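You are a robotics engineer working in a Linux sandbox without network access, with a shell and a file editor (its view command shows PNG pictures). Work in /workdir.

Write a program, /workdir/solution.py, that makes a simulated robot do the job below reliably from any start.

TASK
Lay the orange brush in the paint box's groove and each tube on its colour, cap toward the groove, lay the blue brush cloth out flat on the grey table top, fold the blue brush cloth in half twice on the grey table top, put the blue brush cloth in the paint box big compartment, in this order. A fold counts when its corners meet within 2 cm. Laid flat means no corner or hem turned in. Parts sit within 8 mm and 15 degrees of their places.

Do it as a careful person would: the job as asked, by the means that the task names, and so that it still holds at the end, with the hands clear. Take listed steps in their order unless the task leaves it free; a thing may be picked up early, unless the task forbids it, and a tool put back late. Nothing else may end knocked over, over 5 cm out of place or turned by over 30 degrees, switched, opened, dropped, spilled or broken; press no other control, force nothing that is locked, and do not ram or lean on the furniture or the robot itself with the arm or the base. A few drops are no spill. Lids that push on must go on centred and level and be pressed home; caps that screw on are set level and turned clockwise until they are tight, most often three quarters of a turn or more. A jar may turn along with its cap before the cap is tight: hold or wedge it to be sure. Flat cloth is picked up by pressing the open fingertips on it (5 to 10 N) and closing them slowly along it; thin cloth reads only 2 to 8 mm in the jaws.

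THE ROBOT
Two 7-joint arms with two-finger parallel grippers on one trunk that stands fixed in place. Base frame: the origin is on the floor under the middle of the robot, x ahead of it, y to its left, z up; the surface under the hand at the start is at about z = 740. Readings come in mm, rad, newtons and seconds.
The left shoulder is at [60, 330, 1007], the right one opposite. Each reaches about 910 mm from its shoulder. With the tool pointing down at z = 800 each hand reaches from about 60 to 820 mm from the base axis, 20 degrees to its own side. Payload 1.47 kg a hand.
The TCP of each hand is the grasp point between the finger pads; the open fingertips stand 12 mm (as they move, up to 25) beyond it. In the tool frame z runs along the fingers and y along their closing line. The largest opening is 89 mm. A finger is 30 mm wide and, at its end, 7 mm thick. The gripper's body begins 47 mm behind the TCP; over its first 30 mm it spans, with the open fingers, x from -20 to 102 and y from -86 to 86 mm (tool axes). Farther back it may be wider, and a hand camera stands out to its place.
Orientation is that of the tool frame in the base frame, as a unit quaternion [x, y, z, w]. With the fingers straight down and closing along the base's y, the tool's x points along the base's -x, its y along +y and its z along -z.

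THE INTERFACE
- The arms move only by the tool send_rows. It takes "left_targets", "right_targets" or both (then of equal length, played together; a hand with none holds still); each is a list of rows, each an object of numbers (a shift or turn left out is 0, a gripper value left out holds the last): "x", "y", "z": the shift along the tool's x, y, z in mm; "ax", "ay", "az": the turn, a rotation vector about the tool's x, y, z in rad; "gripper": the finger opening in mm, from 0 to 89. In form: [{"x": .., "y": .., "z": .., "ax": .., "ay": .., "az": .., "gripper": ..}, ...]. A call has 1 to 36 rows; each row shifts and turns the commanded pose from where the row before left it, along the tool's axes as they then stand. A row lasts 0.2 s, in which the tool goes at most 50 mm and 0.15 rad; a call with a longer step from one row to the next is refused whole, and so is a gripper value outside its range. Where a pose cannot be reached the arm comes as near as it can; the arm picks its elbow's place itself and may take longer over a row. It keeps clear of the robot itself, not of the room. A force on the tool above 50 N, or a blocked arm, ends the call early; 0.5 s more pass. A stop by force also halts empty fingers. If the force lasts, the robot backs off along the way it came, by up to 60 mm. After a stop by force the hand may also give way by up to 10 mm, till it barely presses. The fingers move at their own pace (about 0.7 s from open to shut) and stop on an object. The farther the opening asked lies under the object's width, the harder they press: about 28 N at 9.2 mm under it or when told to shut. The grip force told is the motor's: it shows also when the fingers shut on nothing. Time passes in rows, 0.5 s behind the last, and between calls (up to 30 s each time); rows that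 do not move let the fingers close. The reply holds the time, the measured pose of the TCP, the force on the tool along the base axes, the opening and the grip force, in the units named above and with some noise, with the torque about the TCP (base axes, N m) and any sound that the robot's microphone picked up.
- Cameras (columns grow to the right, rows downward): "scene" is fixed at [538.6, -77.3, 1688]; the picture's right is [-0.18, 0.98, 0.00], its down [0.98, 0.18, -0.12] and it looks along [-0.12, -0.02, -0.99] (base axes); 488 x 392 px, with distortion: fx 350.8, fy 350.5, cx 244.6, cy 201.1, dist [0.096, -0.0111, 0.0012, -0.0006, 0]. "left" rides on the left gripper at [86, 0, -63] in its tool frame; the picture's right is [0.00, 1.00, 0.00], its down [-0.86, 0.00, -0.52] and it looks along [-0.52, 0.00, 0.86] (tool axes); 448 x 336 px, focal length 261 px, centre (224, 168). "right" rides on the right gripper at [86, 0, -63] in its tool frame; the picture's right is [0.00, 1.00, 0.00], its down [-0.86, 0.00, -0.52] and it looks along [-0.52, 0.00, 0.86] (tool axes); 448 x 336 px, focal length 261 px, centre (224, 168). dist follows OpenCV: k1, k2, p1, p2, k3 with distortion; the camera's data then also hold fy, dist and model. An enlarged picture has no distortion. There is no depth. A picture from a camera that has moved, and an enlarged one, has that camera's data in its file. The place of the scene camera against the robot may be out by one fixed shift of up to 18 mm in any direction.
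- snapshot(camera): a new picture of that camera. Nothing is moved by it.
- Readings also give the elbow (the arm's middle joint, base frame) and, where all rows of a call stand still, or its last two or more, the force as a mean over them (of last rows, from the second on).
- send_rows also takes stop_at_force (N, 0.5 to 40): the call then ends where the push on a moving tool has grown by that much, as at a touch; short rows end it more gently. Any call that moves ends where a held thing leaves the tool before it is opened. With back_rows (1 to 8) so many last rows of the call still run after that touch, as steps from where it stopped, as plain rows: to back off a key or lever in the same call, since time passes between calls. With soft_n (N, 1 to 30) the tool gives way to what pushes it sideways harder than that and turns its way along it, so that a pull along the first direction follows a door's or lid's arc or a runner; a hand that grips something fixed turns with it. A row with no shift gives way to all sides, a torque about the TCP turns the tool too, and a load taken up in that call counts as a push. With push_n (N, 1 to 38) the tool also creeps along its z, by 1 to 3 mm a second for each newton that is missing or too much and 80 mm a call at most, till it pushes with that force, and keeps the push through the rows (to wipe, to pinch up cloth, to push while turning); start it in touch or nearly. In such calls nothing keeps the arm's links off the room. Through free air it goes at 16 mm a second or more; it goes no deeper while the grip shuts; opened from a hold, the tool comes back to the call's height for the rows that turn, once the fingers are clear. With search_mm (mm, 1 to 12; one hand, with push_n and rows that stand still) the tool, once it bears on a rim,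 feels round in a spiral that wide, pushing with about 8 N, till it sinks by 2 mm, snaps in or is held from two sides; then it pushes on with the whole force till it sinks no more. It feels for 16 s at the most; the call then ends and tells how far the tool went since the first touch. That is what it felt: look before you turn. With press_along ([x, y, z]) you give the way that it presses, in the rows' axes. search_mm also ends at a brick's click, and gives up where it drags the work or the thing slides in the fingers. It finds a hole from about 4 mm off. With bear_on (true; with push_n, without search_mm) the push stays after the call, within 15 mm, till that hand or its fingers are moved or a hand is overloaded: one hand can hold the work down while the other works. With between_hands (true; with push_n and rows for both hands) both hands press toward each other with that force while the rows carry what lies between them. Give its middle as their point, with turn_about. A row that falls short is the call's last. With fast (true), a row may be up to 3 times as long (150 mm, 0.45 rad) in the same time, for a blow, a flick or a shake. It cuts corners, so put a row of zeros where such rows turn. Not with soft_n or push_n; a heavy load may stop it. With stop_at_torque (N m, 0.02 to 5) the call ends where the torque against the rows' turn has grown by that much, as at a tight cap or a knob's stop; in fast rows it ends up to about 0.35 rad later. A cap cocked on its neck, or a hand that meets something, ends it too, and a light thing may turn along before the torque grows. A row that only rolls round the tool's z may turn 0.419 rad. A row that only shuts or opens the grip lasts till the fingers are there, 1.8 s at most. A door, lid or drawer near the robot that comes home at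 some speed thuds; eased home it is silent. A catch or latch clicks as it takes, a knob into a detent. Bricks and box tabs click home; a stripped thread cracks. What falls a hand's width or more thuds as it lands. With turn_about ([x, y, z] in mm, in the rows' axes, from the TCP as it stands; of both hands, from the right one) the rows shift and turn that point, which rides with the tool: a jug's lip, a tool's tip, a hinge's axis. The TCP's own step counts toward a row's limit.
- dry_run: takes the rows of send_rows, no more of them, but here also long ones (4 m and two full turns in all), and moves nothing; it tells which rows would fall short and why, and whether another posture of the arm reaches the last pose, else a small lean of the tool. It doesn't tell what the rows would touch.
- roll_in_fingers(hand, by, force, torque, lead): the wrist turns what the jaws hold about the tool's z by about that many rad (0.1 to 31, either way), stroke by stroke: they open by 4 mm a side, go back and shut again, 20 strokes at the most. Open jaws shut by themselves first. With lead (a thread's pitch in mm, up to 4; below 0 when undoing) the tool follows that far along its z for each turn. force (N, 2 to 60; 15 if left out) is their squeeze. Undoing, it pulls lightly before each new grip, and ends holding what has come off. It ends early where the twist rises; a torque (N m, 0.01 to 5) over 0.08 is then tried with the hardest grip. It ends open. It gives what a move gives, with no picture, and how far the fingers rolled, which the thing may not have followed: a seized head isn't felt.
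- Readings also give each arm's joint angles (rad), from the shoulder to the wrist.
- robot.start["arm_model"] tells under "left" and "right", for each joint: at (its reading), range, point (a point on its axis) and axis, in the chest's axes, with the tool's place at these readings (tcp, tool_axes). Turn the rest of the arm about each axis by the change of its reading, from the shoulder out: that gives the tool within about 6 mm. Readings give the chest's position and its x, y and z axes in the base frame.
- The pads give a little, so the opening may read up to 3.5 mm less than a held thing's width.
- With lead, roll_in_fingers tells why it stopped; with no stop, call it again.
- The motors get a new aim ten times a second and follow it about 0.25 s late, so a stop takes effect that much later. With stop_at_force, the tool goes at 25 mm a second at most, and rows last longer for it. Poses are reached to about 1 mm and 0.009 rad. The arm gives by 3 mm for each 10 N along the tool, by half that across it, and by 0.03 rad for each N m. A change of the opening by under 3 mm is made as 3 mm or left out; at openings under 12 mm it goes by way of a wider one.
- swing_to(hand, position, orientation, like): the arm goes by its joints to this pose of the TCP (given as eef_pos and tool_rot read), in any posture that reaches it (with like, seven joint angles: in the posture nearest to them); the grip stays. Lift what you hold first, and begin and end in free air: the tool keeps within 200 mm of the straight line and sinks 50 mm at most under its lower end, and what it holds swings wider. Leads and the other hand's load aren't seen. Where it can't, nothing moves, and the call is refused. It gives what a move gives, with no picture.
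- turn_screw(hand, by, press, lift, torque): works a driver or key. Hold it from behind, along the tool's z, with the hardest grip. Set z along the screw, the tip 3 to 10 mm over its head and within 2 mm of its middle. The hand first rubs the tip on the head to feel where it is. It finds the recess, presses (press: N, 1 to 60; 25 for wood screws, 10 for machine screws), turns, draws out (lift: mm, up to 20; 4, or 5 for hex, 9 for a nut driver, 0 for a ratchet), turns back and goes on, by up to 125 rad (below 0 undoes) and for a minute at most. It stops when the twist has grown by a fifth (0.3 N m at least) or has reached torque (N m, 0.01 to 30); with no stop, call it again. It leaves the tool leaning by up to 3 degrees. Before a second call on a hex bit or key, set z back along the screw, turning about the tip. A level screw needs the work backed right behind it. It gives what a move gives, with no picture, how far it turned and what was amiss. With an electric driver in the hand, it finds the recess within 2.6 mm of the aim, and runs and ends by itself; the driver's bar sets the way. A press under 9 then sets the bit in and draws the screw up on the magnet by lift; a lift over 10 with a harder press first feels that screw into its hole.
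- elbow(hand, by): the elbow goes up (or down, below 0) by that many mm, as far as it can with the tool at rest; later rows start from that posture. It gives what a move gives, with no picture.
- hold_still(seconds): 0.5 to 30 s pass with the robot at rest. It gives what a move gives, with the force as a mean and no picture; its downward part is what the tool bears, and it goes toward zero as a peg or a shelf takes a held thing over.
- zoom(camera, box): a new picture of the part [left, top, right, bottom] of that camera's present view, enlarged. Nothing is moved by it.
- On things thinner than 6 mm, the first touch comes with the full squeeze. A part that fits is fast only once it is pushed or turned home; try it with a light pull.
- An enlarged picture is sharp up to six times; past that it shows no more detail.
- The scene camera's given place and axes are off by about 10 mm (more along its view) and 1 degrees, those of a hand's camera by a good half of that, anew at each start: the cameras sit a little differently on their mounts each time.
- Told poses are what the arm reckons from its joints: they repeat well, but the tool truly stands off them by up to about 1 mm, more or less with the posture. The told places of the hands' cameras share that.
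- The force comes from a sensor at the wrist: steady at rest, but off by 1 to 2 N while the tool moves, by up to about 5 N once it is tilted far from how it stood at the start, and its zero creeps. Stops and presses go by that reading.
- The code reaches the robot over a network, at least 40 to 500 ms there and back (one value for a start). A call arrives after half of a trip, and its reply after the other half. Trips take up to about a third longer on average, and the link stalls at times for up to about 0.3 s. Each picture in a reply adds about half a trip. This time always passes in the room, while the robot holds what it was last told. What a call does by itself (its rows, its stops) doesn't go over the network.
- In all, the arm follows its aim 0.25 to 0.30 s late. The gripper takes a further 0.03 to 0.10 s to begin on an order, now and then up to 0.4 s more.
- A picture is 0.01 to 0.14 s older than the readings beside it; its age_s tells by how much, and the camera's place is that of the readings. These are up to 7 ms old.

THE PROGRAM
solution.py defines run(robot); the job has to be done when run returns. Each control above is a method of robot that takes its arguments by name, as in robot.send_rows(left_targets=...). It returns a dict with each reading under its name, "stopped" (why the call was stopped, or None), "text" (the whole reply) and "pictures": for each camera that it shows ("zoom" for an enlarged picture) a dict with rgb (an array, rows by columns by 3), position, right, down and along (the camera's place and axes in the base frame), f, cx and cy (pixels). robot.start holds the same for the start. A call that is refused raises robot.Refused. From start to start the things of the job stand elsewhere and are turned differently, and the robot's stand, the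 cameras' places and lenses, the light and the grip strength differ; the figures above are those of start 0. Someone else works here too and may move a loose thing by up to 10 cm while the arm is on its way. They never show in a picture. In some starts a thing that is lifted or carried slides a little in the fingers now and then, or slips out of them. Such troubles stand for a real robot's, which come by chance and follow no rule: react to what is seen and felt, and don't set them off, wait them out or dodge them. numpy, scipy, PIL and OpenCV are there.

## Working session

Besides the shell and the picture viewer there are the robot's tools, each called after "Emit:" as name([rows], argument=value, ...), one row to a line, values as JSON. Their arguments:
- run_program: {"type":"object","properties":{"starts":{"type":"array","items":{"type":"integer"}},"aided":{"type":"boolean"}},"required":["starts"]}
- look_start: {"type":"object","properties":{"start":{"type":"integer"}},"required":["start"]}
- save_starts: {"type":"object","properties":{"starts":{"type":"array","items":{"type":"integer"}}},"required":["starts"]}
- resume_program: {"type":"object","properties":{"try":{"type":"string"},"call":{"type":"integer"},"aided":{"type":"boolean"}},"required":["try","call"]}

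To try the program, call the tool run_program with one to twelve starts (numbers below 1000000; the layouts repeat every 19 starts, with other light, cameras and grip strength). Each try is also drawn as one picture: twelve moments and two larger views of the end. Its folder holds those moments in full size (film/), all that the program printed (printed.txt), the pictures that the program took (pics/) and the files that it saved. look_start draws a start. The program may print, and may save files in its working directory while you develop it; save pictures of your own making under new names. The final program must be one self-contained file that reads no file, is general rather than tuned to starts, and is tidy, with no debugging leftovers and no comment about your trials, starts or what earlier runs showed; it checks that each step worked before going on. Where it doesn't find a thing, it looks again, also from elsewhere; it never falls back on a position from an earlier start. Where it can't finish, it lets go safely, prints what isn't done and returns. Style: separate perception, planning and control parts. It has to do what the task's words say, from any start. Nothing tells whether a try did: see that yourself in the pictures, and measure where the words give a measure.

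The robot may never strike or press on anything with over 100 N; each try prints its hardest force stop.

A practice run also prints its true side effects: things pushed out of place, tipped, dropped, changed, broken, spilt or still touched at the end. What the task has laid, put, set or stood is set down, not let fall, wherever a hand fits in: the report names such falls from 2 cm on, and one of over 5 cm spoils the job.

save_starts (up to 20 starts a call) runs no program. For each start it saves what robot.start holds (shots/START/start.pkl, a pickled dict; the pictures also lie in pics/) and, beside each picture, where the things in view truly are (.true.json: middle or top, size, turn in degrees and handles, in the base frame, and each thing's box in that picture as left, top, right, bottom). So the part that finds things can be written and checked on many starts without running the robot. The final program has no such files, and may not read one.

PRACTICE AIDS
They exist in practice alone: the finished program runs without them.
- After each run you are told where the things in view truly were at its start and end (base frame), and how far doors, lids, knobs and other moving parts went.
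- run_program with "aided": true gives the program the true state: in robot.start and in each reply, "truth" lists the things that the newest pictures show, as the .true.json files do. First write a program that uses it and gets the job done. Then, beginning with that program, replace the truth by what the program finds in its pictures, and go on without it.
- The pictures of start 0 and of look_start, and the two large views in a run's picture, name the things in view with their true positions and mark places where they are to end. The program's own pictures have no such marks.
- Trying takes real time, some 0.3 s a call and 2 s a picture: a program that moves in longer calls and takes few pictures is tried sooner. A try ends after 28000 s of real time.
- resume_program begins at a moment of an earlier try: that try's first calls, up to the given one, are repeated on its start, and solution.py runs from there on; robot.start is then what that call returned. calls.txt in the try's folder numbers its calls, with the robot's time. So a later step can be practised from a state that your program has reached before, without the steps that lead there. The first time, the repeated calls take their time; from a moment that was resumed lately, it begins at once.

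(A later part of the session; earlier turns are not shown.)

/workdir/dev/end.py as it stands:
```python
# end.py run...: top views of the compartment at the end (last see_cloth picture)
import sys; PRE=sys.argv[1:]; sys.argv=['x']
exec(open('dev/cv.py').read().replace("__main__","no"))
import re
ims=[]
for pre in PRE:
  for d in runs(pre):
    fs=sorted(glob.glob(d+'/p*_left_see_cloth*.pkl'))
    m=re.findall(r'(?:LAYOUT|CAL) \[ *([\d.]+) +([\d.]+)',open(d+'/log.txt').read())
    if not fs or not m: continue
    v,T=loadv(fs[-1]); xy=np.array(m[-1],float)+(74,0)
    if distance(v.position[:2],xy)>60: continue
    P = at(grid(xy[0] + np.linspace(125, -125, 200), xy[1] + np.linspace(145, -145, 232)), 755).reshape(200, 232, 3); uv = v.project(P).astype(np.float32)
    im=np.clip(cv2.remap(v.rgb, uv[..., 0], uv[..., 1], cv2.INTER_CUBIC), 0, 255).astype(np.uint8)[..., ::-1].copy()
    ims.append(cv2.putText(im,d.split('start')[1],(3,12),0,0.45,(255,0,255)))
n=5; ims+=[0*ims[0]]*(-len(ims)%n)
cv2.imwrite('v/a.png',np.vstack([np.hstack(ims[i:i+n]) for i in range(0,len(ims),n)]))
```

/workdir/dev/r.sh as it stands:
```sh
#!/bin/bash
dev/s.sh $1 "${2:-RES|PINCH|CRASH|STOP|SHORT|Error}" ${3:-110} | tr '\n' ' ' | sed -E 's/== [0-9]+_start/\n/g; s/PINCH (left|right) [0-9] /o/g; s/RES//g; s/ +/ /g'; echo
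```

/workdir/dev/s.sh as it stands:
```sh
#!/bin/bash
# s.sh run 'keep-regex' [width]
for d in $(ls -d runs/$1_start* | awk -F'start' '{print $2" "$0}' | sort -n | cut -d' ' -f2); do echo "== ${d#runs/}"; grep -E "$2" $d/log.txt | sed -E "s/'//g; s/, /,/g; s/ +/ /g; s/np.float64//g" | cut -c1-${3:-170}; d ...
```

Emit:
run_program(starts=[409,410,411,412,413,414,415,416,417,418,419,420])

```text
start 409: the program ran to its end; ended at 466 s after 191 calls; force stops 0; side effects: none; picture: runs/105_start409/film.png
truly, at the start (base frame, mm): white small tube middle [548.0, 246.0, 754.0], turned -90.0 degrees; yellow small tube middle [444.0, 114.0, 754.0], turned 90.0 degrees; red small tube middle [548.0, 114.0, 754.0], turned 90.0 degrees; green small tube middle [444.0, 246.0, 754.0], turned -90.0 degrees; blue small tube middle [496.0, 114.0, 754.0], turned 90.0 degrees; black small tube middle [496.0, 246.0, 754.0], turned -90.0 degrees; orange brush middle [589.0, 180.0, 752.0], turned -90.0 degrees; blue brush cloth middle [764.0, 137.0, 744.0], its own corners [[617.0, 311.0, 760.0], [573.0, 24.0, 748.0], [930.0, -21.0, 741.0], [923.0, 273.0, 741.0]], 94% lying open; grey table top top [573.0, -270.0, 740.0], turned 90.0 degrees; paint box big compartment top [512.0, 180.0, 746.0], turned -90.0 degrees; paint box middle [438.0, 180.0, 753.0], turned -90.0 degrees; canvas key middle [389.0, 419.0, 759.0], turned -180.0 degrees; canvas key middle [337.0, 419.0, 759.0], turned -180.0 degrees; canvas key middle [441.0, 419.0, 759.0], turned -180.0 degrees; canvas key middle [493.0, 419.0, 759.0], turned -180.0 degrees; key rest middle [415.0, 455.0, 748.0], turned -90.0 degrees
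truly, at the end (base frame, mm): white small tube middle [324.0, 284.0, 754.0], turned -3.0 degrees; yellow small tube middle [326.0, 242.0, 754.0], turned -1.0 degrees; red small tube middle [324.0, 199.0, 754.0], turned 1.0 degrees; green small tube middle [324.0, 156.0, 754.0], turned 0.0 degrees; blue small tube middle [325.0, 114.0, 754.0], turned 0.0 degrees; black small tube middle [325.0, 73.0, 754.0], turned 4.0 degrees; orange brush middle [396.0, 177.0, 752.0], turned -90.0 degrees; blue brush cloth middle [510.0, 174.0, 752.0], its own corners [[575.0, 88.0, 752.0], [581.0, 89.0, 747.0], [579.0, 90.0, 749.0], [571.0, 83.0, 750.0]], 26% lying open; grey table top top [573.0, -270.0, 740.0], turned 90.0 degrees; paint box big compartment top [512.0, 180.0, 746.0], turned -90.0 degrees; canvas key middle [337.0, 499.0, 759.0], turned 180.0 degrees; canvas key middle [389.0, 499.0, 759.0], turned 180.0 degrees; folded t-shirt middle [385.0, -693.0, 771.0], turned -89.0 degrees; canvas key middle [441.0, 499.0, 759.0], turned 180.0 degrees; canvas key middle [337.0, 419.0, 759.0], turned -180.0 degrees; canvas key middle [389.0, 419.0, 759.0], turned -180.0 degrees
Done.

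start 410: the program ran to its end; ended at 519 s after 185 calls; force stops 0; side effects: none; picture: runs/105_start410/film.png
truly, at the start (base frame, mm): white small tube middle [548.0, 246.0, 754.0], turned -90.0 degrees; yellow small tube middle [444.0, 114.0, 754.0], turned 90.0 degrees; red small tube middle [548.0, 115.0, 754.0], turned 90.0 degrees; green small tube middle [444.0, 246.0, 754.0], turned -90.0 degrees; blue small tube middle [496.0, 114.0, 754.0], turned 90.0 degrees; black small tube middle [496.0, 246.0, 754.0], turned -90.0 degrees; orange brush middle [589.0, 181.0, 752.0], turned -90.0 degrees; blue brush cloth middle [758.0, 189.0, 745.0], its own corners [[555.0, 305.0, 762.0], [613.0, 12.0, 763.0], [921.0, 68.0, 741.0], [907.0, 366.0, 741.0]], 96% lying open; grey table top top [573.0, -270.0, 740.0], turned 90.0 degrees; paint box big compartment top [512.0, 180.0, 746.0], turned -90.0 degrees; paint box middle [438.0, 180.0, 753.0], turned -90.0 degrees; canvas key middle [441.0, 419.0, 759.0], turned -180.0 degrees; canvas key middle [493.0, 419.0, 759.0], turned -180.0 degrees; canvas key middle [389.0, 419.0, 759.0], turned -180.0 degrees; canvas key middle [337.0, 419.0, 759.0], turned -180.0 degrees; key rest middle [415.0, 455.0, 748.0], turned -90.0 degrees
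truly, at the end (base frame, mm): white small tube middle [322.0, 284.0, 754.0], turned -4.0 degrees; yellow small tube middle [325.0, 242.0, 754.0], turned -2.0 degrees; red small tube middle [326.0, 201.0, 754.0], turned 0.0 degrees; green small tube middle [322.0, 158.0, 754.0], turned -1.0 degrees; blue small tube middle [324.0, 114.0, 754.0], turned 0.0 degrees; black small tube middle [323.0, 75.0, 754.0], turned 5.0 degrees; orange brush middle [397.0, 178.0, 752.0], turned -90.0 degrees; blue brush cloth middle [513.0, 184.0, 751.0], its own corners [[591.0, 113.0, 753.0], [599.0, 107.0, 747.0], [598.0, 108.0, 749.0], [589.0, 111.0, 750.0]], 26% lying open; grey table top top [573.0, -270.0, 740.0], turned 90.0 degrees; paint box big compartment top [512.0, 180.0, 746.0], turned -90.0 degrees; canvas key middle [337.0, 499.0, 759.0], turned -180.0 degrees; canvas key middle [389.0, 499.0, 759.0], turned -180.0 degrees; folded t-shirt middle [385.0, -693.0, 771.0], turned -89.0 degrees; canvas key middle [441.0, 499.0, 759.0], turned -180.0 degrees; canvas key middle [337.0, 419.0, 759.0], turned -180.0 degrees; canvas key middle [389.0, 419.0, 759.0], turned -180.0 degrees
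Done.

start 411: the program ran to its end; ended at 438 s after 184 calls; force stops 0; side effects: none; picture: runs/105_start411/film.png
truly, at the start (base frame, mm): white small tube middle [548.0, 246.0, 754.0], turned -90.0 degrees; yellow small tube middle [444.0, 114.0, 754.0], turned 90.0 degrees; red small tube middle [548.0, 115.0, 754.0], turned 90.0 degrees; green small tube middle [444.0, 246.0, 754.0], turned -90.0 degrees; blue small tube middle [496.0, 114.0, 754.0], turned 90.0 degrees; black small tube middle [496.0, 246.0, 754.0], turned -90.0 degrees; blue brush cloth middle [730.0, 127.0, 746.0], its own corners [[560.0, 292.0, 754.0], [538.0, 4.0, 741.0], [897.0, -32.0, 741.0], [912.0, 270.0, 741.0]], 100% lying open; grey table top top [573.0, -270.0, 740.0], turned 90.0 degrees; paint box big compartment top [512.0, 180.0, 746.0], turned -90.0 degrees; canvas key middle [441.0, 419.0, 759.0], turned -180.0 degrees; canvas key middle [389.0, 419.0, 759.0], turned -180.0 degrees; canvas key middle [493.0, 419.0, 759.0], turned -180.0 degrees; canvas key middle [337.0, 419.0, 759.0], turned -180.0 degrees; key rest middle [415.0, 455.0, 748.0], turned -90.0 degrees; canvas key middle [441.0, 499.0, 759.0], turned -180.0 degrees; paint box middle [438.0, 180.0, 753.0], turned -90.0 degrees
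truly, at the end (base frame, mm): white small tube middle [325.0, 286.0, 754.0], turned -3.0 degrees; yellow small tube middle [323.0, 244.0, 754.0], turned 0.0 degrees; red small tube middle [324.0, 203.0, 754.0], turned 0.0 degrees; green small tube middle [326.0, 159.0, 754.0], turned 0.0 degrees; blue small tube middle [324.0, 114.0, 754.0], turned -1.0 degrees; black small tube middle [326.0, 76.0, 754.0], turned 4.0 degrees; orange brush middle [398.0, 177.0, 752.0], turned -90.0 degrees; blue brush cloth middle [511.0, 184.0, 752.0], its own corners [[593.0, 112.0, 752.0], [590.0, 107.0, 747.0], [589.0, 107.0, 749.0], [587.0, 106.0, 750.0]], 26% lying open; grey table top top [573.0, -270.0, 740.0], turned 90.0 degrees; paint box big compartment top [512.0, 180.0, 746.0], turned -90.0 degrees; canvas key middle [389.0, 499.0, 759.0], turned -180.0 degrees; canvas key middle [441.0, 499.0, 759.0], turned -180.0 degrees; folded t-shirt middle [385.0, -693.0, 771.0], turned -89.0 degrees; canvas key middle [337.0, 419.0, 759.0], turned -180.0 degrees; canvas key middle [389.0, 419.0, 759.0], turned -180.0 degrees; key rest middle [415.0, 455.0, 748.0], turned -90.0 degrees
Done.

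start 412: the program ran to its end; ended at 515 s after 200 calls; force stops 0; side effects: none; picture: runs/105_start412/film.png
truly, at the start (base frame, mm): white small tube middle [548.0, 246.0, 754.0], turned -90.0 degrees; yellow small tube middle [444.0, 114.0, 754.0], turned 90.0 degrees; red small tube middle [548.0, 114.0, 754.0], turned 90.0 degrees; green small tube middle [444.0, 246.0, 754.0], turned -90.0 degrees; blue small tube middle [496.0, 114.0, 754.0], turned 90.0 degrees; black small tube middle [496.0, 246.0, 754.0], turned -90.0 degrees; blue brush cloth middle [715.0, 198.0, 747.0], its own corners [[534.0, 343.0, 739.0], [535.0, 58.0, 749.0], [889.0, 47.0, 741.0], [892.0, 349.0, 741.0]], 100% lying open; grey table top top [573.0, -270.0, 740.0], turned 90.0 degrees; paint box big compartment top [512.0, 180.0, 746.0], turned -90.0 degrees; paint box middle [438.0, 180.0, 753.0], turned -90.0 degrees; canvas key middle [441.0, 419.0, 759.0], turned -180.0 degrees; canvas key middle [493.0, 419.0, 759.0], turned -180.0 degrees; canvas key middle [389.0, 419.0, 759.0], turned -180.0 degrees; canvas key middle [337.0, 419.0, 759.0], turned -180.0 degrees; key rest middle [415.0, 455.0, 748.0], turned -90.0 degrees; canvas key middle [441.0, 499.0, 759.0], turned 180.0 degrees
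truly, at the end (base frame, mm): white small tube middle [326.0, 287.0, 754.0], turned -5.0 degrees; yellow small tube middle [324.0, 245.0, 754.0], turned 0.0 degrees; red small tube middle [324.0, 202.0, 754.0], turned 0.0 degrees; green small tube middle [324.0, 160.0, 754.0], turned -1.0 degrees; blue small tube middle [322.0, 115.0, 754.0], turned 1.0 degrees; black small tube middle [323.0, 76.0, 754.0], turned 2.0 degrees; orange brush middle [398.0, 179.0, 752.0], turned -90.0 degrees; blue brush cloth middle [507.0, 188.0, 752.0], its own corners [[589.0, 119.0, 752.0], [594.0, 116.0, 747.0], [591.0, 116.0, 749.0], [586.0, 113.0, 750.0]], 27% lying open; grey table top top [573.0, -270.0, 740.0], turned 90.0 degrees; paint box big compartment top [512.0, 180.0, 746.0], turned -90.0 degrees; canvas key middle [337.0, 499.0, 759.0], turned 180.0 degrees; canvas key middle [389.0, 499.0, 759.0], turned 180.0 degrees; canvas key middle [441.0, 499.0, 759.0], turned 180.0 degrees; folded t-shirt middle [385.0, -693.0, 771.0], turned -89.0 degrees; canvas key middle [337.0, 419.0, 759.0], turned -180.0 degrees; canvas key middle [389.0, 419.0, 759.0], turned -180.0 degrees
Done.

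start 413: the program ran to its end; ended at 452 s after 188 calls; force stops 0; side effects: none; picture: runs/105_start413/film.png
truly, at the start (base frame, mm): white small tube middle [548.0, 246.0, 754.0], turned -90.0 degrees; yellow small tube middle [444.0, 114.0, 754.0], turned 90.0 degrees; red small tube middle [548.0, 115.0, 754.0], turned 90.0 degrees; green small tube middle [444.0, 246.0, 754.0], turned -90.0 degrees; blue small tube middle [496.0, 114.0, 754.0], turned 90.0 degrees; black small tube middle [496.0, 246.0, 754.0], turned -90.0 degrees; blue brush cloth middle [734.0, 163.0, 746.0], its own corners [[571.0, 338.0, 769.0], [539.0, 44.0, 770.0], [892.0, -7.0, 741.0], [924.0, 294.0, 741.0]], 100% lying open; grey table top top [573.0, -270.0, 740.0], turned 90.0 degrees; paint box big compartment top [512.0, 180.0, 746.0], turned -90.0 degrees; canvas key middle [441.0, 419.0, 759.0], turned -180.0 degrees; canvas key middle [389.0, 419.0, 759.0], turned -180.0 degrees; canvas key middle [493.0, 419.0, 759.0], turned -180.0 degrees; canvas key middle [337.0, 419.0, 759.0], turned -180.0 degrees; key rest middle [415.0, 455.0, 748.0], turned -90.0 degrees; canvas key middle [441.0, 499.0, 759.0], turned -180.0 degrees; canvas key middle [389.0, 499.0, 759.0], turned -180.0 degrees
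truly, at the end (base frame, mm): white small tube middle [327.0, 284.0, 754.0], turned -4.0 degrees; yellow small tube middle [324.0, 245.0, 754.0], turned 0.0 degrees; red small tube middle [325.0, 203.0, 754.0], turned 1.0 degrees; green small tube middle [324.0, 160.0, 754.0], turned 0.0 degrees; blue small tube middle [324.0, 115.0, 754.0], turned 0.0 degrees; black small tube middle [325.0, 75.0, 754.0], turned 4.0 degrees; orange brush middle [398.0, 176.0, 752.0], turned -90.0 degrees; blue brush cloth middle [517.0, 187.0, 751.0], its own corners [[605.0, 127.0, 752.0], [608.0, 120.0, 747.0], [608.0, 120.0, 749.0], [601.0, 118.0, 750.0]], 27% lying open; grey table top top [573.0, -270.0, 740.0], turned 90.0 degrees; paint box big compartment top [512.0, 180.0, 746.0], turned -90.0 degrees; canvas key middle [337.0, 499.0, 759.0], turned -180.0 degrees; canvas key middle [389.0, 499.0, 759.0], turned -180.0 degrees; folded t-shirt middle [385.0, -693.0, 771.0], turned -89.0 degrees; canvas key middle [441.0, 499.0, 759.0], turned -180.0 degrees; canvas key middle [337.0, 419.0, 759.0], turned -180.0 degrees; canvas key middle [389.0, 419.0, 759.0], turned -180.0 degrees
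Done.

start 414: the program ran to its end; ended at 475 s after 199 calls; force stops 0; side effects: none; picture: runs/105_start414/film.png
truly, at the start (base frame, mm): white small tube middle [548.0, 246.0, 754.0], turned -90.0 degrees; yellow small tube middle [444.0, 114.0, 754.0], turned 90.0 degrees; red small tube middle [548.0, 115.0, 754.0], turned 90.0 degrees; green small tube middle [444.0, 246.0, 754.0], turned -90.0 degrees; blue small tube middle [496.0, 114.0, 754.0], turned 90.0 degrees; black small tube middle [496.0, 246.0, 754.0], turned -90.0 degrees; orange brush middle [589.0, 181.0, 752.0], turned -90.0 degrees; blue brush cloth middle [751.0, 108.0, 744.0], its own corners [[571.0, 260.0, 750.0], [567.0, -32.0, 741.0], [931.0, -39.0, 741.0], [923.0, 264.0, 741.0]], 100% lying open; grey table top top [573.0, -270.0, 740.0], turned 90.0 degrees; paint box big compartment top [512.0, 180.0, 746.0], turned -90.0 degrees; canvas key middle [337.0, 419.0, 759.0], turned -180.0 degrees; canvas key middle [389.0, 419.0, 759.0], turned -180.0 degrees; canvas key middle [441.0, 419.0, 759.0], turned -180.0 degrees; paint box middle [438.0, 180.0, 753.0], turned -90.0 degrees; canvas key middle [493.0, 419.0, 759.0], turned -180.0 degrees; key rest middle [415.0, 455.0, 748.0], turned -90.0 degrees
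truly, at the end (base frame, mm): white small tube middle [324.0, 287.0, 754.0], turned -4.0 degrees; yellow small tube middle [323.0, 248.0, 754.0], turned 1.0 degrees; red small tube middle [325.0, 201.0, 754.0], turned -1.0 degrees; green small tube middle [324.0, 159.0, 754.0], turned 0.0 degrees; blue small tube middle [324.0, 117.0, 754.0], turned -1.0 degrees; black small tube middle [324.0, 77.0, 754.0], turned 3.0 degrees; orange brush middle [399.0, 181.0, 752.0], turned -90.0 degrees; blue brush cloth middle [514.0, 178.0, 751.0], its own corners [[600.0, 107.0, 752.0], [597.0, 103.0, 747.0], [598.0, 102.0, 749.0], [591.0, 100.0, 750.0]], 27% lying open; grey table top top [573.0, -270.0, 740.0], turned 90.0 degrees; paint box big compartment top [512.0, 181.0, 746.0], turned -90.0 degrees; canvas key middle [337.0, 499.0, 759.0], turned -180.0 degrees; canvas key middle [389.0, 499.0, 759.0], turned -180.0 degrees; folded t-shirt middle [385.0, -693.0, 771.0], turned -89.0 degrees; canvas key middle [441.0, 499.0, 759.0], turned -180.0 degrees; canvas key middle [337.0, 419.0, 759.0], turned -180.0 degrees; canvas key middle [389.0, 419.0, 759.0], turned -180.0 degrees
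Done.

start 415: the program ran to its end; ended at 493 s after 185 calls; force stops 0; side effects: none; picture: runs/105_start415/film.png
truly, at the start (base frame, mm): white small tube middle [548.0, 296.0, 754.0], turned -90.0 degrees; yellow small tube middle [444.0, 164.0, 754.0], turned 90.0 degrees; red small tube middle [548.0, 164.0, 754.0], turned 90.0 degrees; green small tube middle [444.0, 296.0, 754.0], turned -90.0 degrees; blue small tube middle [496.0, 164.0, 754.0], turned 90.0 degrees; black small tube middle [496.0, 296.0, 754.0], turned -90.0 degrees; orange brush middle [589.0, 230.0, 752.0], turned -90.0 degrees; blue brush cloth middle [749.0, 227.0, 745.0], its own corners [[552.0, 357.0, 766.0], [586.0, 65.0, 754.0], [941.0, 98.0, 741.0], [905.0, 398.0, 741.0]], 100% lying open; grey table top top [572.0, -220.0, 740.0], turned 90.0 degrees; paint box big compartment top [512.0, 230.0, 746.0], turned -90.0 degrees; canvas key middle [441.0, 469.0, 759.0], turned -180.0 degrees; canvas key middle [493.0, 469.0, 759.0], turned -180.0 degrees; canvas key middle [389.0, 469.0, 759.0], turned -180.0 degrees; paint box middle [438.0, 230.0, 753.0], turned -90.0 degrees; canvas key middle [337.0, 469.0, 759.0], turned -180.0 degrees; key rest middle [415.0, 505.0, 748.0], turned -90.0 degrees
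truly, at the end (base frame, mm): white small tube middle [324.0, 335.0, 754.0], turned -4.0 degrees; yellow small tube middle [324.0, 296.0, 754.0], turned 2.0 degrees; red small tube middle [326.0, 251.0, 754.0], turned -1.0 degrees; green small tube middle [323.0, 207.0, 754.0], turned 1.0 degrees; blue small tube middle [324.0, 164.0, 754.0], turned 0.0 degrees; black small tube middle [324.0, 123.0, 754.0], turned 5.0 degrees; orange brush middle [399.0, 229.0, 752.0], turned -90.0 degrees; blue brush cloth middle [514.0, 236.0, 752.0], its own corners [[593.0, 166.0, 753.0], [604.0, 165.0, 747.0], [604.0, 165.0, 749.0], [590.0, 164.0, 750.0]], 27% lying open; grey table top top [572.0, -220.0, 740.0], turned 90.0 degrees; paint box big compartment top [512.0, 230.0, 746.0], turned -90.0 degrees; canvas key middle [337.0, 549.0, 759.0], turned 180.0 degrees; canvas key middle [389.0, 549.0, 759.0], turned 180.0 degrees; folded t-shirt middle [385.0, -643.0, 771.0], turned -89.0 degrees; canvas key middle [337.0, 469.0, 759.0], turned -180.0 degrees; canvas key middle [389.0, 469.0, 759.0], turned -180.0 degrees; canvas key middle [441.0, 549.0, 759.0], turned 180.0 degrees
Done.

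start 416: the program ran to its end; ended at 462 s after 181 calls; force stops 0; side effects: none; picture: runs/105_start416/film.png
truly, at the start (base frame, mm): white small tube middle [548.0, 246.0, 754.0], turned -90.0 degrees; yellow small tube middle [444.0, 114.0, 754.0], turned 90.0 degrees; red small tube middle [548.0, 115.0, 754.0], turned 90.0 degrees; green small tube middle [444.0, 246.0, 754.0], turned -90.0 degrees; blue small tube middle [496.0, 114.0, 754.0], turned 90.0 degrees; black small tube middle [496.0, 246.0, 754.0], turned -90.0 degrees; blue brush cloth middle [733.0, 133.0, 746.0], its own corners [[574.0, 307.0, 747.0], [538.0, 23.0, 742.0], [893.0, -35.0, 741.0], [923.0, 267.0, 741.0]], 100% lying open; grey table top top [573.0, -270.0, 740.0], turned 90.0 degrees; paint box big compartment top [512.0, 180.0, 746.0], turned -90.0 degrees; long stretcher bar middle [275.0, 760.0, 757.0], turned 90.0 degrees; canvas key middle [337.0, 499.0, 759.0], turned -180.0 degrees; canvas key middle [389.0, 499.0, 759.0], turned -180.0 degrees; canvas key middle [441.0, 499.0, 759.0], turned -180.0 degrees; canvas key middle [337.0, 419.0, 759.0], turned -180.0 degrees; paint box middle [438.0, 180.0, 753.0], turned -90.0 degrees; key rest middle [415.0, 455.0, 748.0], turned -90.0 degrees
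truly, at the end (base frame, mm): white small tube middle [326.0, 287.0, 754.0], turned -2.0 degrees; yellow small tube middle [324.0, 245.0, 754.0], turned 0.0 degrees; red small tube middle [324.0, 203.0, 754.0], turned 0.0 degrees; green small tube middle [324.0, 160.0, 754.0], turned -1.0 degrees; blue small tube middle [324.0, 113.0, 754.0], turned -1.0 degrees; black small tube middle [325.0, 76.0, 754.0], turned 5.0 degrees; orange brush middle [398.0, 176.0, 752.0], turned -90.0 degrees; blue brush cloth middle [513.0, 184.0, 751.0], its own corners [[595.0, 116.0, 753.0], [599.0, 108.0, 747.0], [597.0, 109.0, 749.0], [591.0, 111.0, 750.0]], 26% lying open; grey table top top [573.0, -270.0, 740.0], turned 90.0 degrees; paint box big compartment top [512.0, 180.0, 746.0], turned -90.0 degrees; canvas key middle [337.0, 499.0, 759.0], turned -180.0 degrees; canvas key middle [389.0, 499.0, 759.0], turned -180.0 degrees; folded t-shirt middle [385.0, -693.0, 771.0], turned -89.0 degrees; canvas key middle [441.0, 499.0, 759.0], turned -180.0 degrees; canvas key middle [337.0, 419.0, 759.0], turned -180.0 degrees; canvas key middle [389.0, 419.0, 759.0], turned -180.0 degrees
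Done.

start 417: the program ran to its end; ended at 477 s after 195 calls; force stops 0; side effects: none; picture: runs/105_start417/film.png
truly, at the start (base frame, mm): white small tube middle [548.0, 196.0, 754.0], turned -90.0 degrees; yellow small tube middle [444.0, 64.0, 754.0], turned 90.0 degrees; red small tube middle [548.0, 65.0, 754.0], turned 90.0 degrees; green small tube middle [444.0, 196.0, 754.0], turned -90.0 degrees; blue small tube middle [496.0, 64.0, 754.0], turned 90.0 degrees; black small tube middle [496.0, 196.0, 754.0], turned -90.0 degrees; blue brush cloth middle [724.0, 151.0, 747.0], its own corners [[533.0, 292.0, 759.0], [552.0, 1.0, 768.0], [908.0, 12.0, 741.0], [888.0, 314.0, 741.0]], 100% lying open; grey table top top [573.0, -320.0, 740.0], turned 90.0 degrees; paint box big compartment top [512.0, 130.0, 746.0], turned -90.0 degrees; canvas key middle [389.0, 369.0, 759.0], turned -180.0 degrees; canvas key middle [337.0, 369.0, 759.0], turned -180.0 degrees; canvas key middle [441.0, 369.0, 759.0], turned -180.0 degrees; canvas key middle [493.0, 369.0, 759.0], turned -180.0 degrees; paint box middle [438.0, 130.0, 753.0], turned -90.0 degrees; key rest middle [415.0, 405.0, 748.0], turned -90.0 degrees; canvas key middle [389.0, 449.0, 759.0], turned -180.0 degrees
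truly, at the end (base frame, mm): white small tube middle [326.0, 236.0, 754.0], turned -4.0 degrees; yellow small tube middle [323.0, 193.0, 754.0], turned -1.0 degrees; red small tube middle [322.0, 153.0, 754.0], turned 0.0 degrees; green small tube middle [325.0, 110.0, 754.0], turned -1.0 degrees; blue small tube middle [324.0, 67.0, 754.0], turned -1.0 degrees; black small tube middle [325.0, 26.0, 754.0], turned 5.0 degrees; orange brush middle [398.0, 130.0, 752.0], turned -90.0 degrees; blue brush cloth middle [507.0, 126.0, 752.0], its own corners [[579.0, 45.0, 752.0], [577.0, 40.0, 747.0], [575.0, 42.0, 749.0], [577.0, 37.0, 750.0]], 27% lying open; grey table top top [573.0, -320.0, 740.0], turned 90.0 degrees; paint box big compartment top [512.0, 131.0, 746.0], turned -90.0 degrees; canvas key middle [337.0, 449.0, 759.0], turned -180.0 degrees; canvas key middle [389.0, 449.0, 759.0], turned -180.0 degrees; canvas key middle [441.0, 449.0, 759.0], turned -180.0 degrees; long stretcher bar middle [275.0, 710.0, 757.0], turned 90.0 degrees; folded t-shirt middle [385.0, -743.0, 771.0], turned -89.0 degrees; canvas key middle [337.0, 369.0, 759.0], turned -180.0 degrees
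Done.

start 418: the program ran to its end; ended at 485 s after 180 calls; force stops 0; side effects: none; picture: runs/105_start418/film.png
truly, at the start (base frame, mm): white small tube middle [548.0, 146.0, 754.0], turned -90.0 degrees; yellow small tube middle [444.0, 14.0, 754.0], turned 90.0 degrees; red small tube middle [548.0, 15.0, 754.0], turned 90.0 degrees; green small tube middle [444.0, 146.0, 754.0], turned -90.0 degrees; blue small tube middle [496.0, 14.0, 754.0], turned 90.0 degrees; black small tube middle [496.0, 146.0, 754.0], turned -90.0 degrees; blue brush cloth middle [714.0, 22.0, 747.0], its own corners [[559.0, 201.0, 751.0], [513.0, -79.0, 741.0], [867.0, -151.0, 741.0], [907.0, 149.0, 741.0]], 100% lying open; grey table top top [573.0, -370.0, 740.0], turned 90.0 degrees; paint box big compartment top [512.0, 80.0, 746.0], turned -90.0 degrees; canvas key middle [493.0, 319.0, 759.0], turned -180.0 degrees; canvas key middle [441.0, 319.0, 759.0], turned -180.0 degrees; canvas key middle [389.0, 319.0, 759.0], turned -180.0 degrees; key rest middle [415.0, 355.0, 748.0], turned -90.0 degrees; canvas key middle [337.0, 319.0, 759.0], turned -180.0 degrees; canvas key middle [493.0, 399.0, 759.0], turned -180.0 degrees; canvas key middle [441.0, 399.0, 759.0], turned -180.0 degrees
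truly, at the end (base frame, mm): white small tube middle [323.0, 184.0, 754.0], turned -4.0 degrees; yellow small tube middle [324.0, 143.0, 754.0], turned -2.0 degrees; red small tube middle [324.0, 103.0, 754.0], turned 1.0 degrees; green small tube middle [324.0, 61.0, 754.0], turned 0.0 degrees; blue small tube middle [323.0, 17.0, 754.0], turned 3.0 degrees; black small tube middle [323.0, -25.0, 754.0], turned 4.0 degrees; orange brush middle [397.0, 77.0, 752.0], turned -90.0 degrees; blue brush cloth middle [511.0, 81.0, 751.0], its own corners [[592.0, 8.0, 752.0], [584.0, -5.0, 747.0], [581.0, -2.0, 749.0], [578.0, -11.0, 750.0]], 27% lying open; grey table top top [573.0, -370.0, 740.0], turned 90.0 degrees; paint box big compartment top [512.0, 80.0, 746.0], turned -90.0 degrees; long stretcher bar middle [275.0, 660.0, 757.0], turned 90.0 degrees; canvas key middle [337.0, 399.0, 759.0], turned -180.0 degrees; canvas key middle [389.0, 399.0, 759.0], turned -180.0 degrees; canvas key middle [441.0, 399.0, 759.0], turned -180.0 degrees; folded t-shirt middle [385.0, -793.0, 771.0], turned -89.0 degrees; canvas key middle [493.0, 399.0, 759.0], turned -180.0 degrees
Done.

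start 419: the program ran to its end; ended at 431 s after 181 calls; force stops 0; side effects: none; picture: runs/105_start419/film.png
truly, at the start (base frame, mm): white small tube middle [548.0, 246.0, 754.0], turned -90.0 degrees; yellow small tube middle [444.0, 114.0, 754.0], turned 90.0 degrees; red small tube middle [548.0, 114.0, 754.0], turned 90.0 degrees; green small tube middle [444.0, 246.0, 754.0], turned -90.0 degrees; blue small tube middle [496.0, 114.0, 754.0], turned 90.0 degrees; black small tube middle [496.0, 246.0, 754.0], turned -90.0 degrees; orange brush middle [589.0, 180.0, 752.0], turned -90.0 degrees; blue brush cloth middle [754.0, 210.0, 745.0], its own corners [[567.0, 351.0, 741.0], [580.0, 63.0, 752.0], [932.0, 63.0, 741.0], [928.0, 365.0, 741.0]], 100% lying open; grey table top top [572.0, -270.0, 740.0], turned 90.0 degrees; paint box big compartment top [512.0, 180.0, 746.0], turned -90.0 degrees; paint box middle [438.0, 180.0, 753.0], turned -90.0 degrees; canvas key middle [389.0, 419.0, 759.0], turned -180.0 degrees; canvas key middle [441.0, 419.0, 759.0], turned -180.0 degrees; canvas key middle [337.0, 419.0, 759.0], turned -180.0 degrees; canvas key middle [493.0, 419.0, 759.0], turned -180.0 degrees; key rest middle [415.0, 455.0, 748.0], turned -90.0 degrees
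truly, at the end (base frame, mm): white small tube middle [325.0, 286.0, 754.0], turned -4.0 degrees; yellow small tube middle [323.0, 243.0, 754.0], turned -1.0 degrees; red small tube middle [323.0, 200.0, 754.0], turned 1.0 degrees; green small tube middle [325.0, 157.0, 754.0], turned 0.0 degrees; blue small tube middle [324.0, 114.0, 754.0], turned -1.0 degrees; black small tube middle [323.0, 75.0, 754.0], turned 4.0 degrees; orange brush middle [397.0, 176.0, 752.0], turned -90.0 degrees; blue brush cloth middle [514.0, 178.0, 751.0], its own corners [[579.0, 98.0, 753.0], [591.0, 98.0, 747.0], [588.0, 98.0, 749.0], [587.0, 92.0, 750.0]], 27% lying open; grey table top top [572.0, -270.0, 740.0], turned 90.0 degrees; paint box big compartment top [512.0, 180.0, 746.0], turned -90.0 degrees; canvas key middle [337.0, 499.0, 759.0], turned 180.0 degrees; canvas key middle [389.0, 499.0, 759.0], turned 180.0 degrees; folded t-shirt middle [385.0, -693.0, 771.0], turned -89.0 degrees; canvas key middle [441.0, 499.0, 759.0], turned 180.0 degrees; canvas key middle [337.0, 419.0, 759.0], turned -180.0 degrees; canvas key middle [389.0, 419.0, 759.0], turned -180.0 degrees
Done.

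start 420: the program ran to its end; ended at 516 s after 195 calls; force stops 0; side effects: none; picture: runs/105_start420/film.png
truly, at the start (base frame, mm): white small tube middle [548.0, 246.0, 754.0], turned -90.0 degrees; yellow small tube middle [444.0, 114.0, 754.0], turned 90.0 degrees; red small tube middle [548.0, 114.0, 754.0], turned 90.0 degrees; green small tube middle [444.0, 246.0, 754.0], turned -90.0 degrees; blue small tube middle [496.0, 114.0, 754.0], turned 90.0 degrees; black small tube middle [496.0, 246.0, 754.0], turned -90.0 degrees; orange brush middle [589.0, 180.0, 752.0], turned -90.0 degrees; blue brush cloth middle [725.0, 129.0, 746.0], its own corners [[531.0, 264.0, 764.0], [553.0, -23.0, 741.0], [915.0, -2.0, 741.0], [882.0, 299.0, 741.0]], 100% lying open; grey table top top [573.0, -270.0, 740.0], turned 90.0 degrees; paint box big compartment top [512.0, 180.0, 746.0], turned -90.0 degrees; canvas key middle [441.0, 419.0, 759.0], turned -180.0 degrees; canvas key middle [389.0, 419.0, 759.0], turned -180.0 degrees; canvas key middle [493.0, 419.0, 759.0], turned -180.0 degrees; paint box middle [438.0, 180.0, 753.0], turned -90.0 degrees; canvas key middle [337.0, 419.0, 759.0], turned -180.0 degrees; key rest middle [415.0, 455.0, 748.0], turned -90.0 degrees
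truly, at the end (base frame, mm): white small tube middle [325.0, 284.0, 754.0], turned -3.0 degrees; yellow small tube middle [321.0, 242.0, 754.0], turned -1.0 degrees; red small tube middle [323.0, 199.0, 754.0], turned -2.0 degrees; green small tube middle [320.0, 157.0, 755.0], turned 3.0 degrees; blue small tube middle [322.0, 117.0, 754.0], turned 5.0 degrees; black small tube middle [325.0, 74.0, 754.0], turned 5.0 degrees; orange brush middle [397.0, 175.0, 752.0], turned -90.0 degrees; blue brush cloth middle [515.0, 178.0, 752.0], its own corners [[591.0, 106.0, 752.0], [595.0, 94.0, 747.0], [591.0, 98.0, 749.0], [591.0, 104.0, 750.0]], 26% lying open; grey table top top [573.0, -270.0, 740.0], turned 90.0 degrees; paint box big compartment top [512.0, 180.0, 746.0], turned -90.0 degrees; canvas key middle [337.0, 499.0, 759.0], turned 180.0 degrees; canvas key middle [389.0, 499.0, 759.0], turned 180.0 degrees; canvas key middle [441.0, 499.0, 759.0], turned 180.0 degrees; folded t-shirt middle [385.0, -693.0, 771.0], turned -89.0 degrees; canvas key middle [337.0, 419.0, 759.0], turned -180.0 degrees; canvas key middle [389.0, 419.0, 759.0], turned -180.0 degrees
Done.
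```

```bash
cd /workdir; cat dev/rp.py | head -40; timeout 550 python dev/rp.py 105 2>&1 | tail -5; dev/r.sh 105 'RES|PINCH|NOTE|CRASH|Stopped|held thing|Done' | cut -c1-300; python dev/end.py 105
```

```text
# rp.py run: for tries of the final build, redo the survey offline and write p*.pkl + log.txt
import sys,glob,json,pickle,os
from PIL import Image
exec(''.join(open(f).read() for f in sorted(glob.glob('src/*.py'))))
class Stub:
    def __init__(s,*a): pass
    def __getattr__(s,n): return lambda *a,**k: True
Arms=Stub
def load(f):
    d=json.load(open(f[:-4]+'.json')); d['rgb']=np.array(Image.open(f).convert('RGB')); return d
for d in sorted(glob.glob(f'runs/{sys.argv[1]}_start*')):
    fs=[f for f in sorted(glob.glob(d+'/pics/*.png')) if not os.path.basename(f).startswith('000')]; it=iter(fs)
    class R:
        def snapshot(s,camera):
            f=next(it); assert camera in f,(f,camera); return {'pictures':{camera:load(f)}}
    job=Job(R()); job.survey()
    open(d+'/log.txt','w').write(f'CAL [{job.box.xy[0]:.1f} {job.box.xy[1]:.1f}] {math.degrees(job.box.yaw):.2f} 0\n')
    for f in it:
        n,cam=os.path.basename(f)[:-4].split('_'); pic=load(f); z=pic['position'][2]-740; down=pic['along'][2]<-0.98
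        tag='see_cloth' if down and z>500 else 'see_box' if down else 'close'
        pickle.dump(dict(pic=pic,truth=None,mounts=job.eyes.mounts,balances=job.eyes.balances),open(f'{d}/p{n}_{cam}_{tag}.pkl','wb'))
    print(d,job.box.xy.round(1),job.eyes.balances['left'].round(2))
runs/105_start416 [437.1 181.2] [0.98 1.   1.01]
runs/105_start417 [436.6 130.3] [1.   1.   1.01]
runs/105_start418 [436.6  79.6] [0.95 1.   1.06]
runs/105_start419 [436.5 179.8] [1.03 1.   0.95]
runs/105_start420 [436.6 180.3] [0.97 1.   1.04]

409 
410 
411 
412 
413 
414 
415 
416 
417 
418 
419 
420 
```

View /workdir/v/a.png

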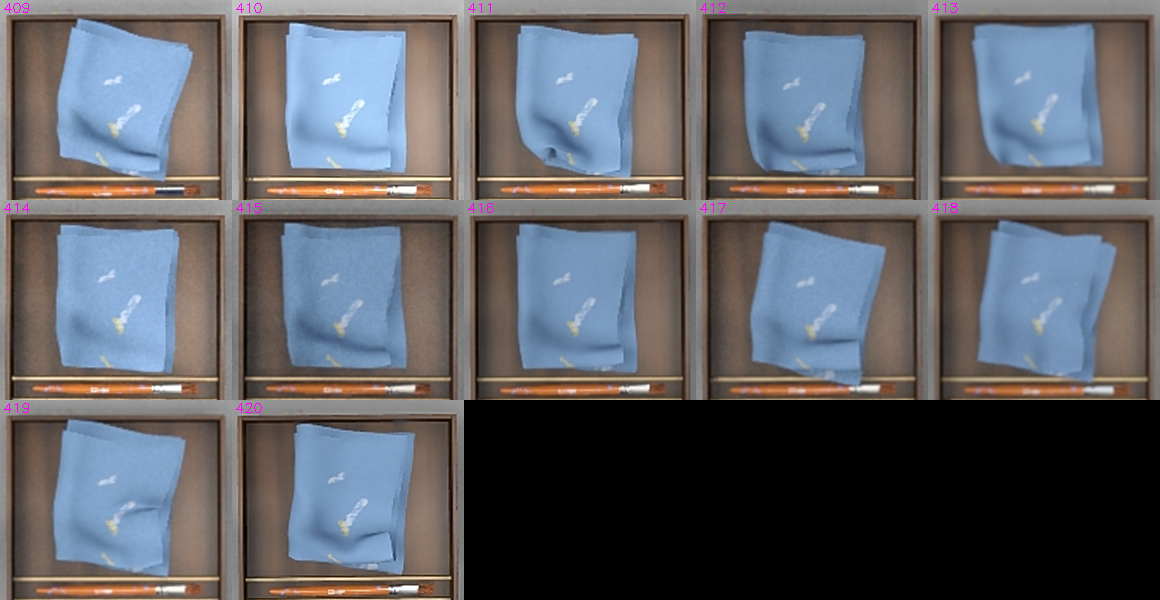

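```bash
cd /workdir; cat dev/sc.py; ls runs/105_start418/*.pkl | tail -14; tail -42 runs/105_start418/calls.txt | tr '\n' ';'; grep -c . runs/105_start*/printed.txt; grep -h -i "held\|slip\|fell\|fall" runs/105_start*/printed.txt runs/105_start*/calls.txt | head
```

```text
# sc.py runs : top views of the cloth in each see_cloth picture of those runs
import sys, glob; A = sys.argv[1:]; sys.argv = ['x']
exec(open('dev/cv.py').read().replace("__main__", "no"))
rows = []; import os; NL = int(os.environ.get('NL', 4))
for r in A:
    row = []
    for f in sorted(glob.glob(f'runs/{r}*/p*see_cloth*.pkl'))[-NL:]:
        v, T = loadv(f); c = find_cloth(v, v.position[:2], 400); xy = c.centre.round()
        P = at(grid(np.arange(xy[0] + 130, xy[0] - 130, -1), np.arange(xy[1] + 180, xy[1] - 180, -1)), 745).reshape(260, 360, 3); uv = v.project(P).astype(np.float32)
        row.append(cv2.putText(np.clip(cv2.remap(v.rgb, uv[..., 0], uv[..., 1], cv2.INTER_CUBIC), 0, 255).astype(np.uint8)[..., ::-1].copy(), f[5:22], (3, 14), 0, 0.5, (0, 0, 255), 1))
    rows.append(row)
n = max(map(len, rows)); cv2.imwrite('v/a.png', np.vstack([np.hstack(r + [0 * r[0]] * (n - len(r))) for r in rows]))
runs/105_start418/p148_left_close.pkl
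runs/105_start418/p149_right_close.pkl
runs/105_start418/p159_right_see_cloth.pkl
runs/105_start418/p164_left_close.pkl
runs/105_start418/p165_right_close.pkl
runs/105_start418/p172_left_close.pkl
runs/105_start418/p173_right_close.pkl
runs/105_start418/p181_right_see_cloth.pkl
runs/105_start418/p183_right_close.pkl
runs/105_start418/p193_right_see_cloth.pkl
runs/105_start418/p196_left_see_box.pkl
runs/105_start418/p199_right_close.pkl
runs/105_start418/p211_left_see_box.pkl
runs/105_start418/p214_left_see_cloth.pkl
139 358.2 s send_rows;140 367.2 s send_rows;141 369.9 s send_rows;142 370.2 s snapshot;143 370.6 s snapshot;144 376.8 s send_rows;145 382.7 s send_rows;146 388.9 s send_rows;147 393.3 s send_rows;148 397.8 s send_rows;149 398.1 s snapshot;150 401.2 s send_rows;151 401.5 s snapshot;152 403.2 s send_rows;153 404.6 s send_rows;154 406.5 s send_rows;155 409.3 s send_rows;156 412.0 s send_rows;157 417.8 s send_rows;158 421.9 s send_rows;159 424.6 s send_rows;160 424.9 s snapshot;161 427.7 s send_rows;162 432.0 s send_rows;163 432.3 s snapshot;164 435.9 s send_rows;165 438.8 s send_rows;166 439.1 s snapshot;167 440.7 s send_rows;168 442.2 s send_rows;169 444.0 s send_rows;170 446.9 s send_rows;171 449.5 s send_rows;172 454.1 s send_rows;173 458.6 s send_rows;174 462.0 s send_rows;175 466.6 s send_rows;176 470.2 s send_rows;177 470.5 s snapshot;178 480.7 s send_rows;179 481.0 s snapshot;180 484.9 s send_rows;runs/105_start409/printed.txt:1
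runs/105_start410/printed.txt:1
runs/105_start411/printed.txt:1
runs/105_start412/printed.txt:1
runs/105_start413/printed.txt:1
runs/105_start414/printed.txt:1
runs/105_start415/printed.txt:1
runs/105_start416/printed.txt:1
runs/105_start417/printed.txt:1
runs/105_start418/printed.txt:1
runs/105_start419/printed.txt:1
runs/105_start420/printed.txt:1
```

```bash
cd /workdir; NL=3 python dev/sc.py 105_start418 105_start417 105_start409 105_start410 && echo ok
```

```text
ok
```

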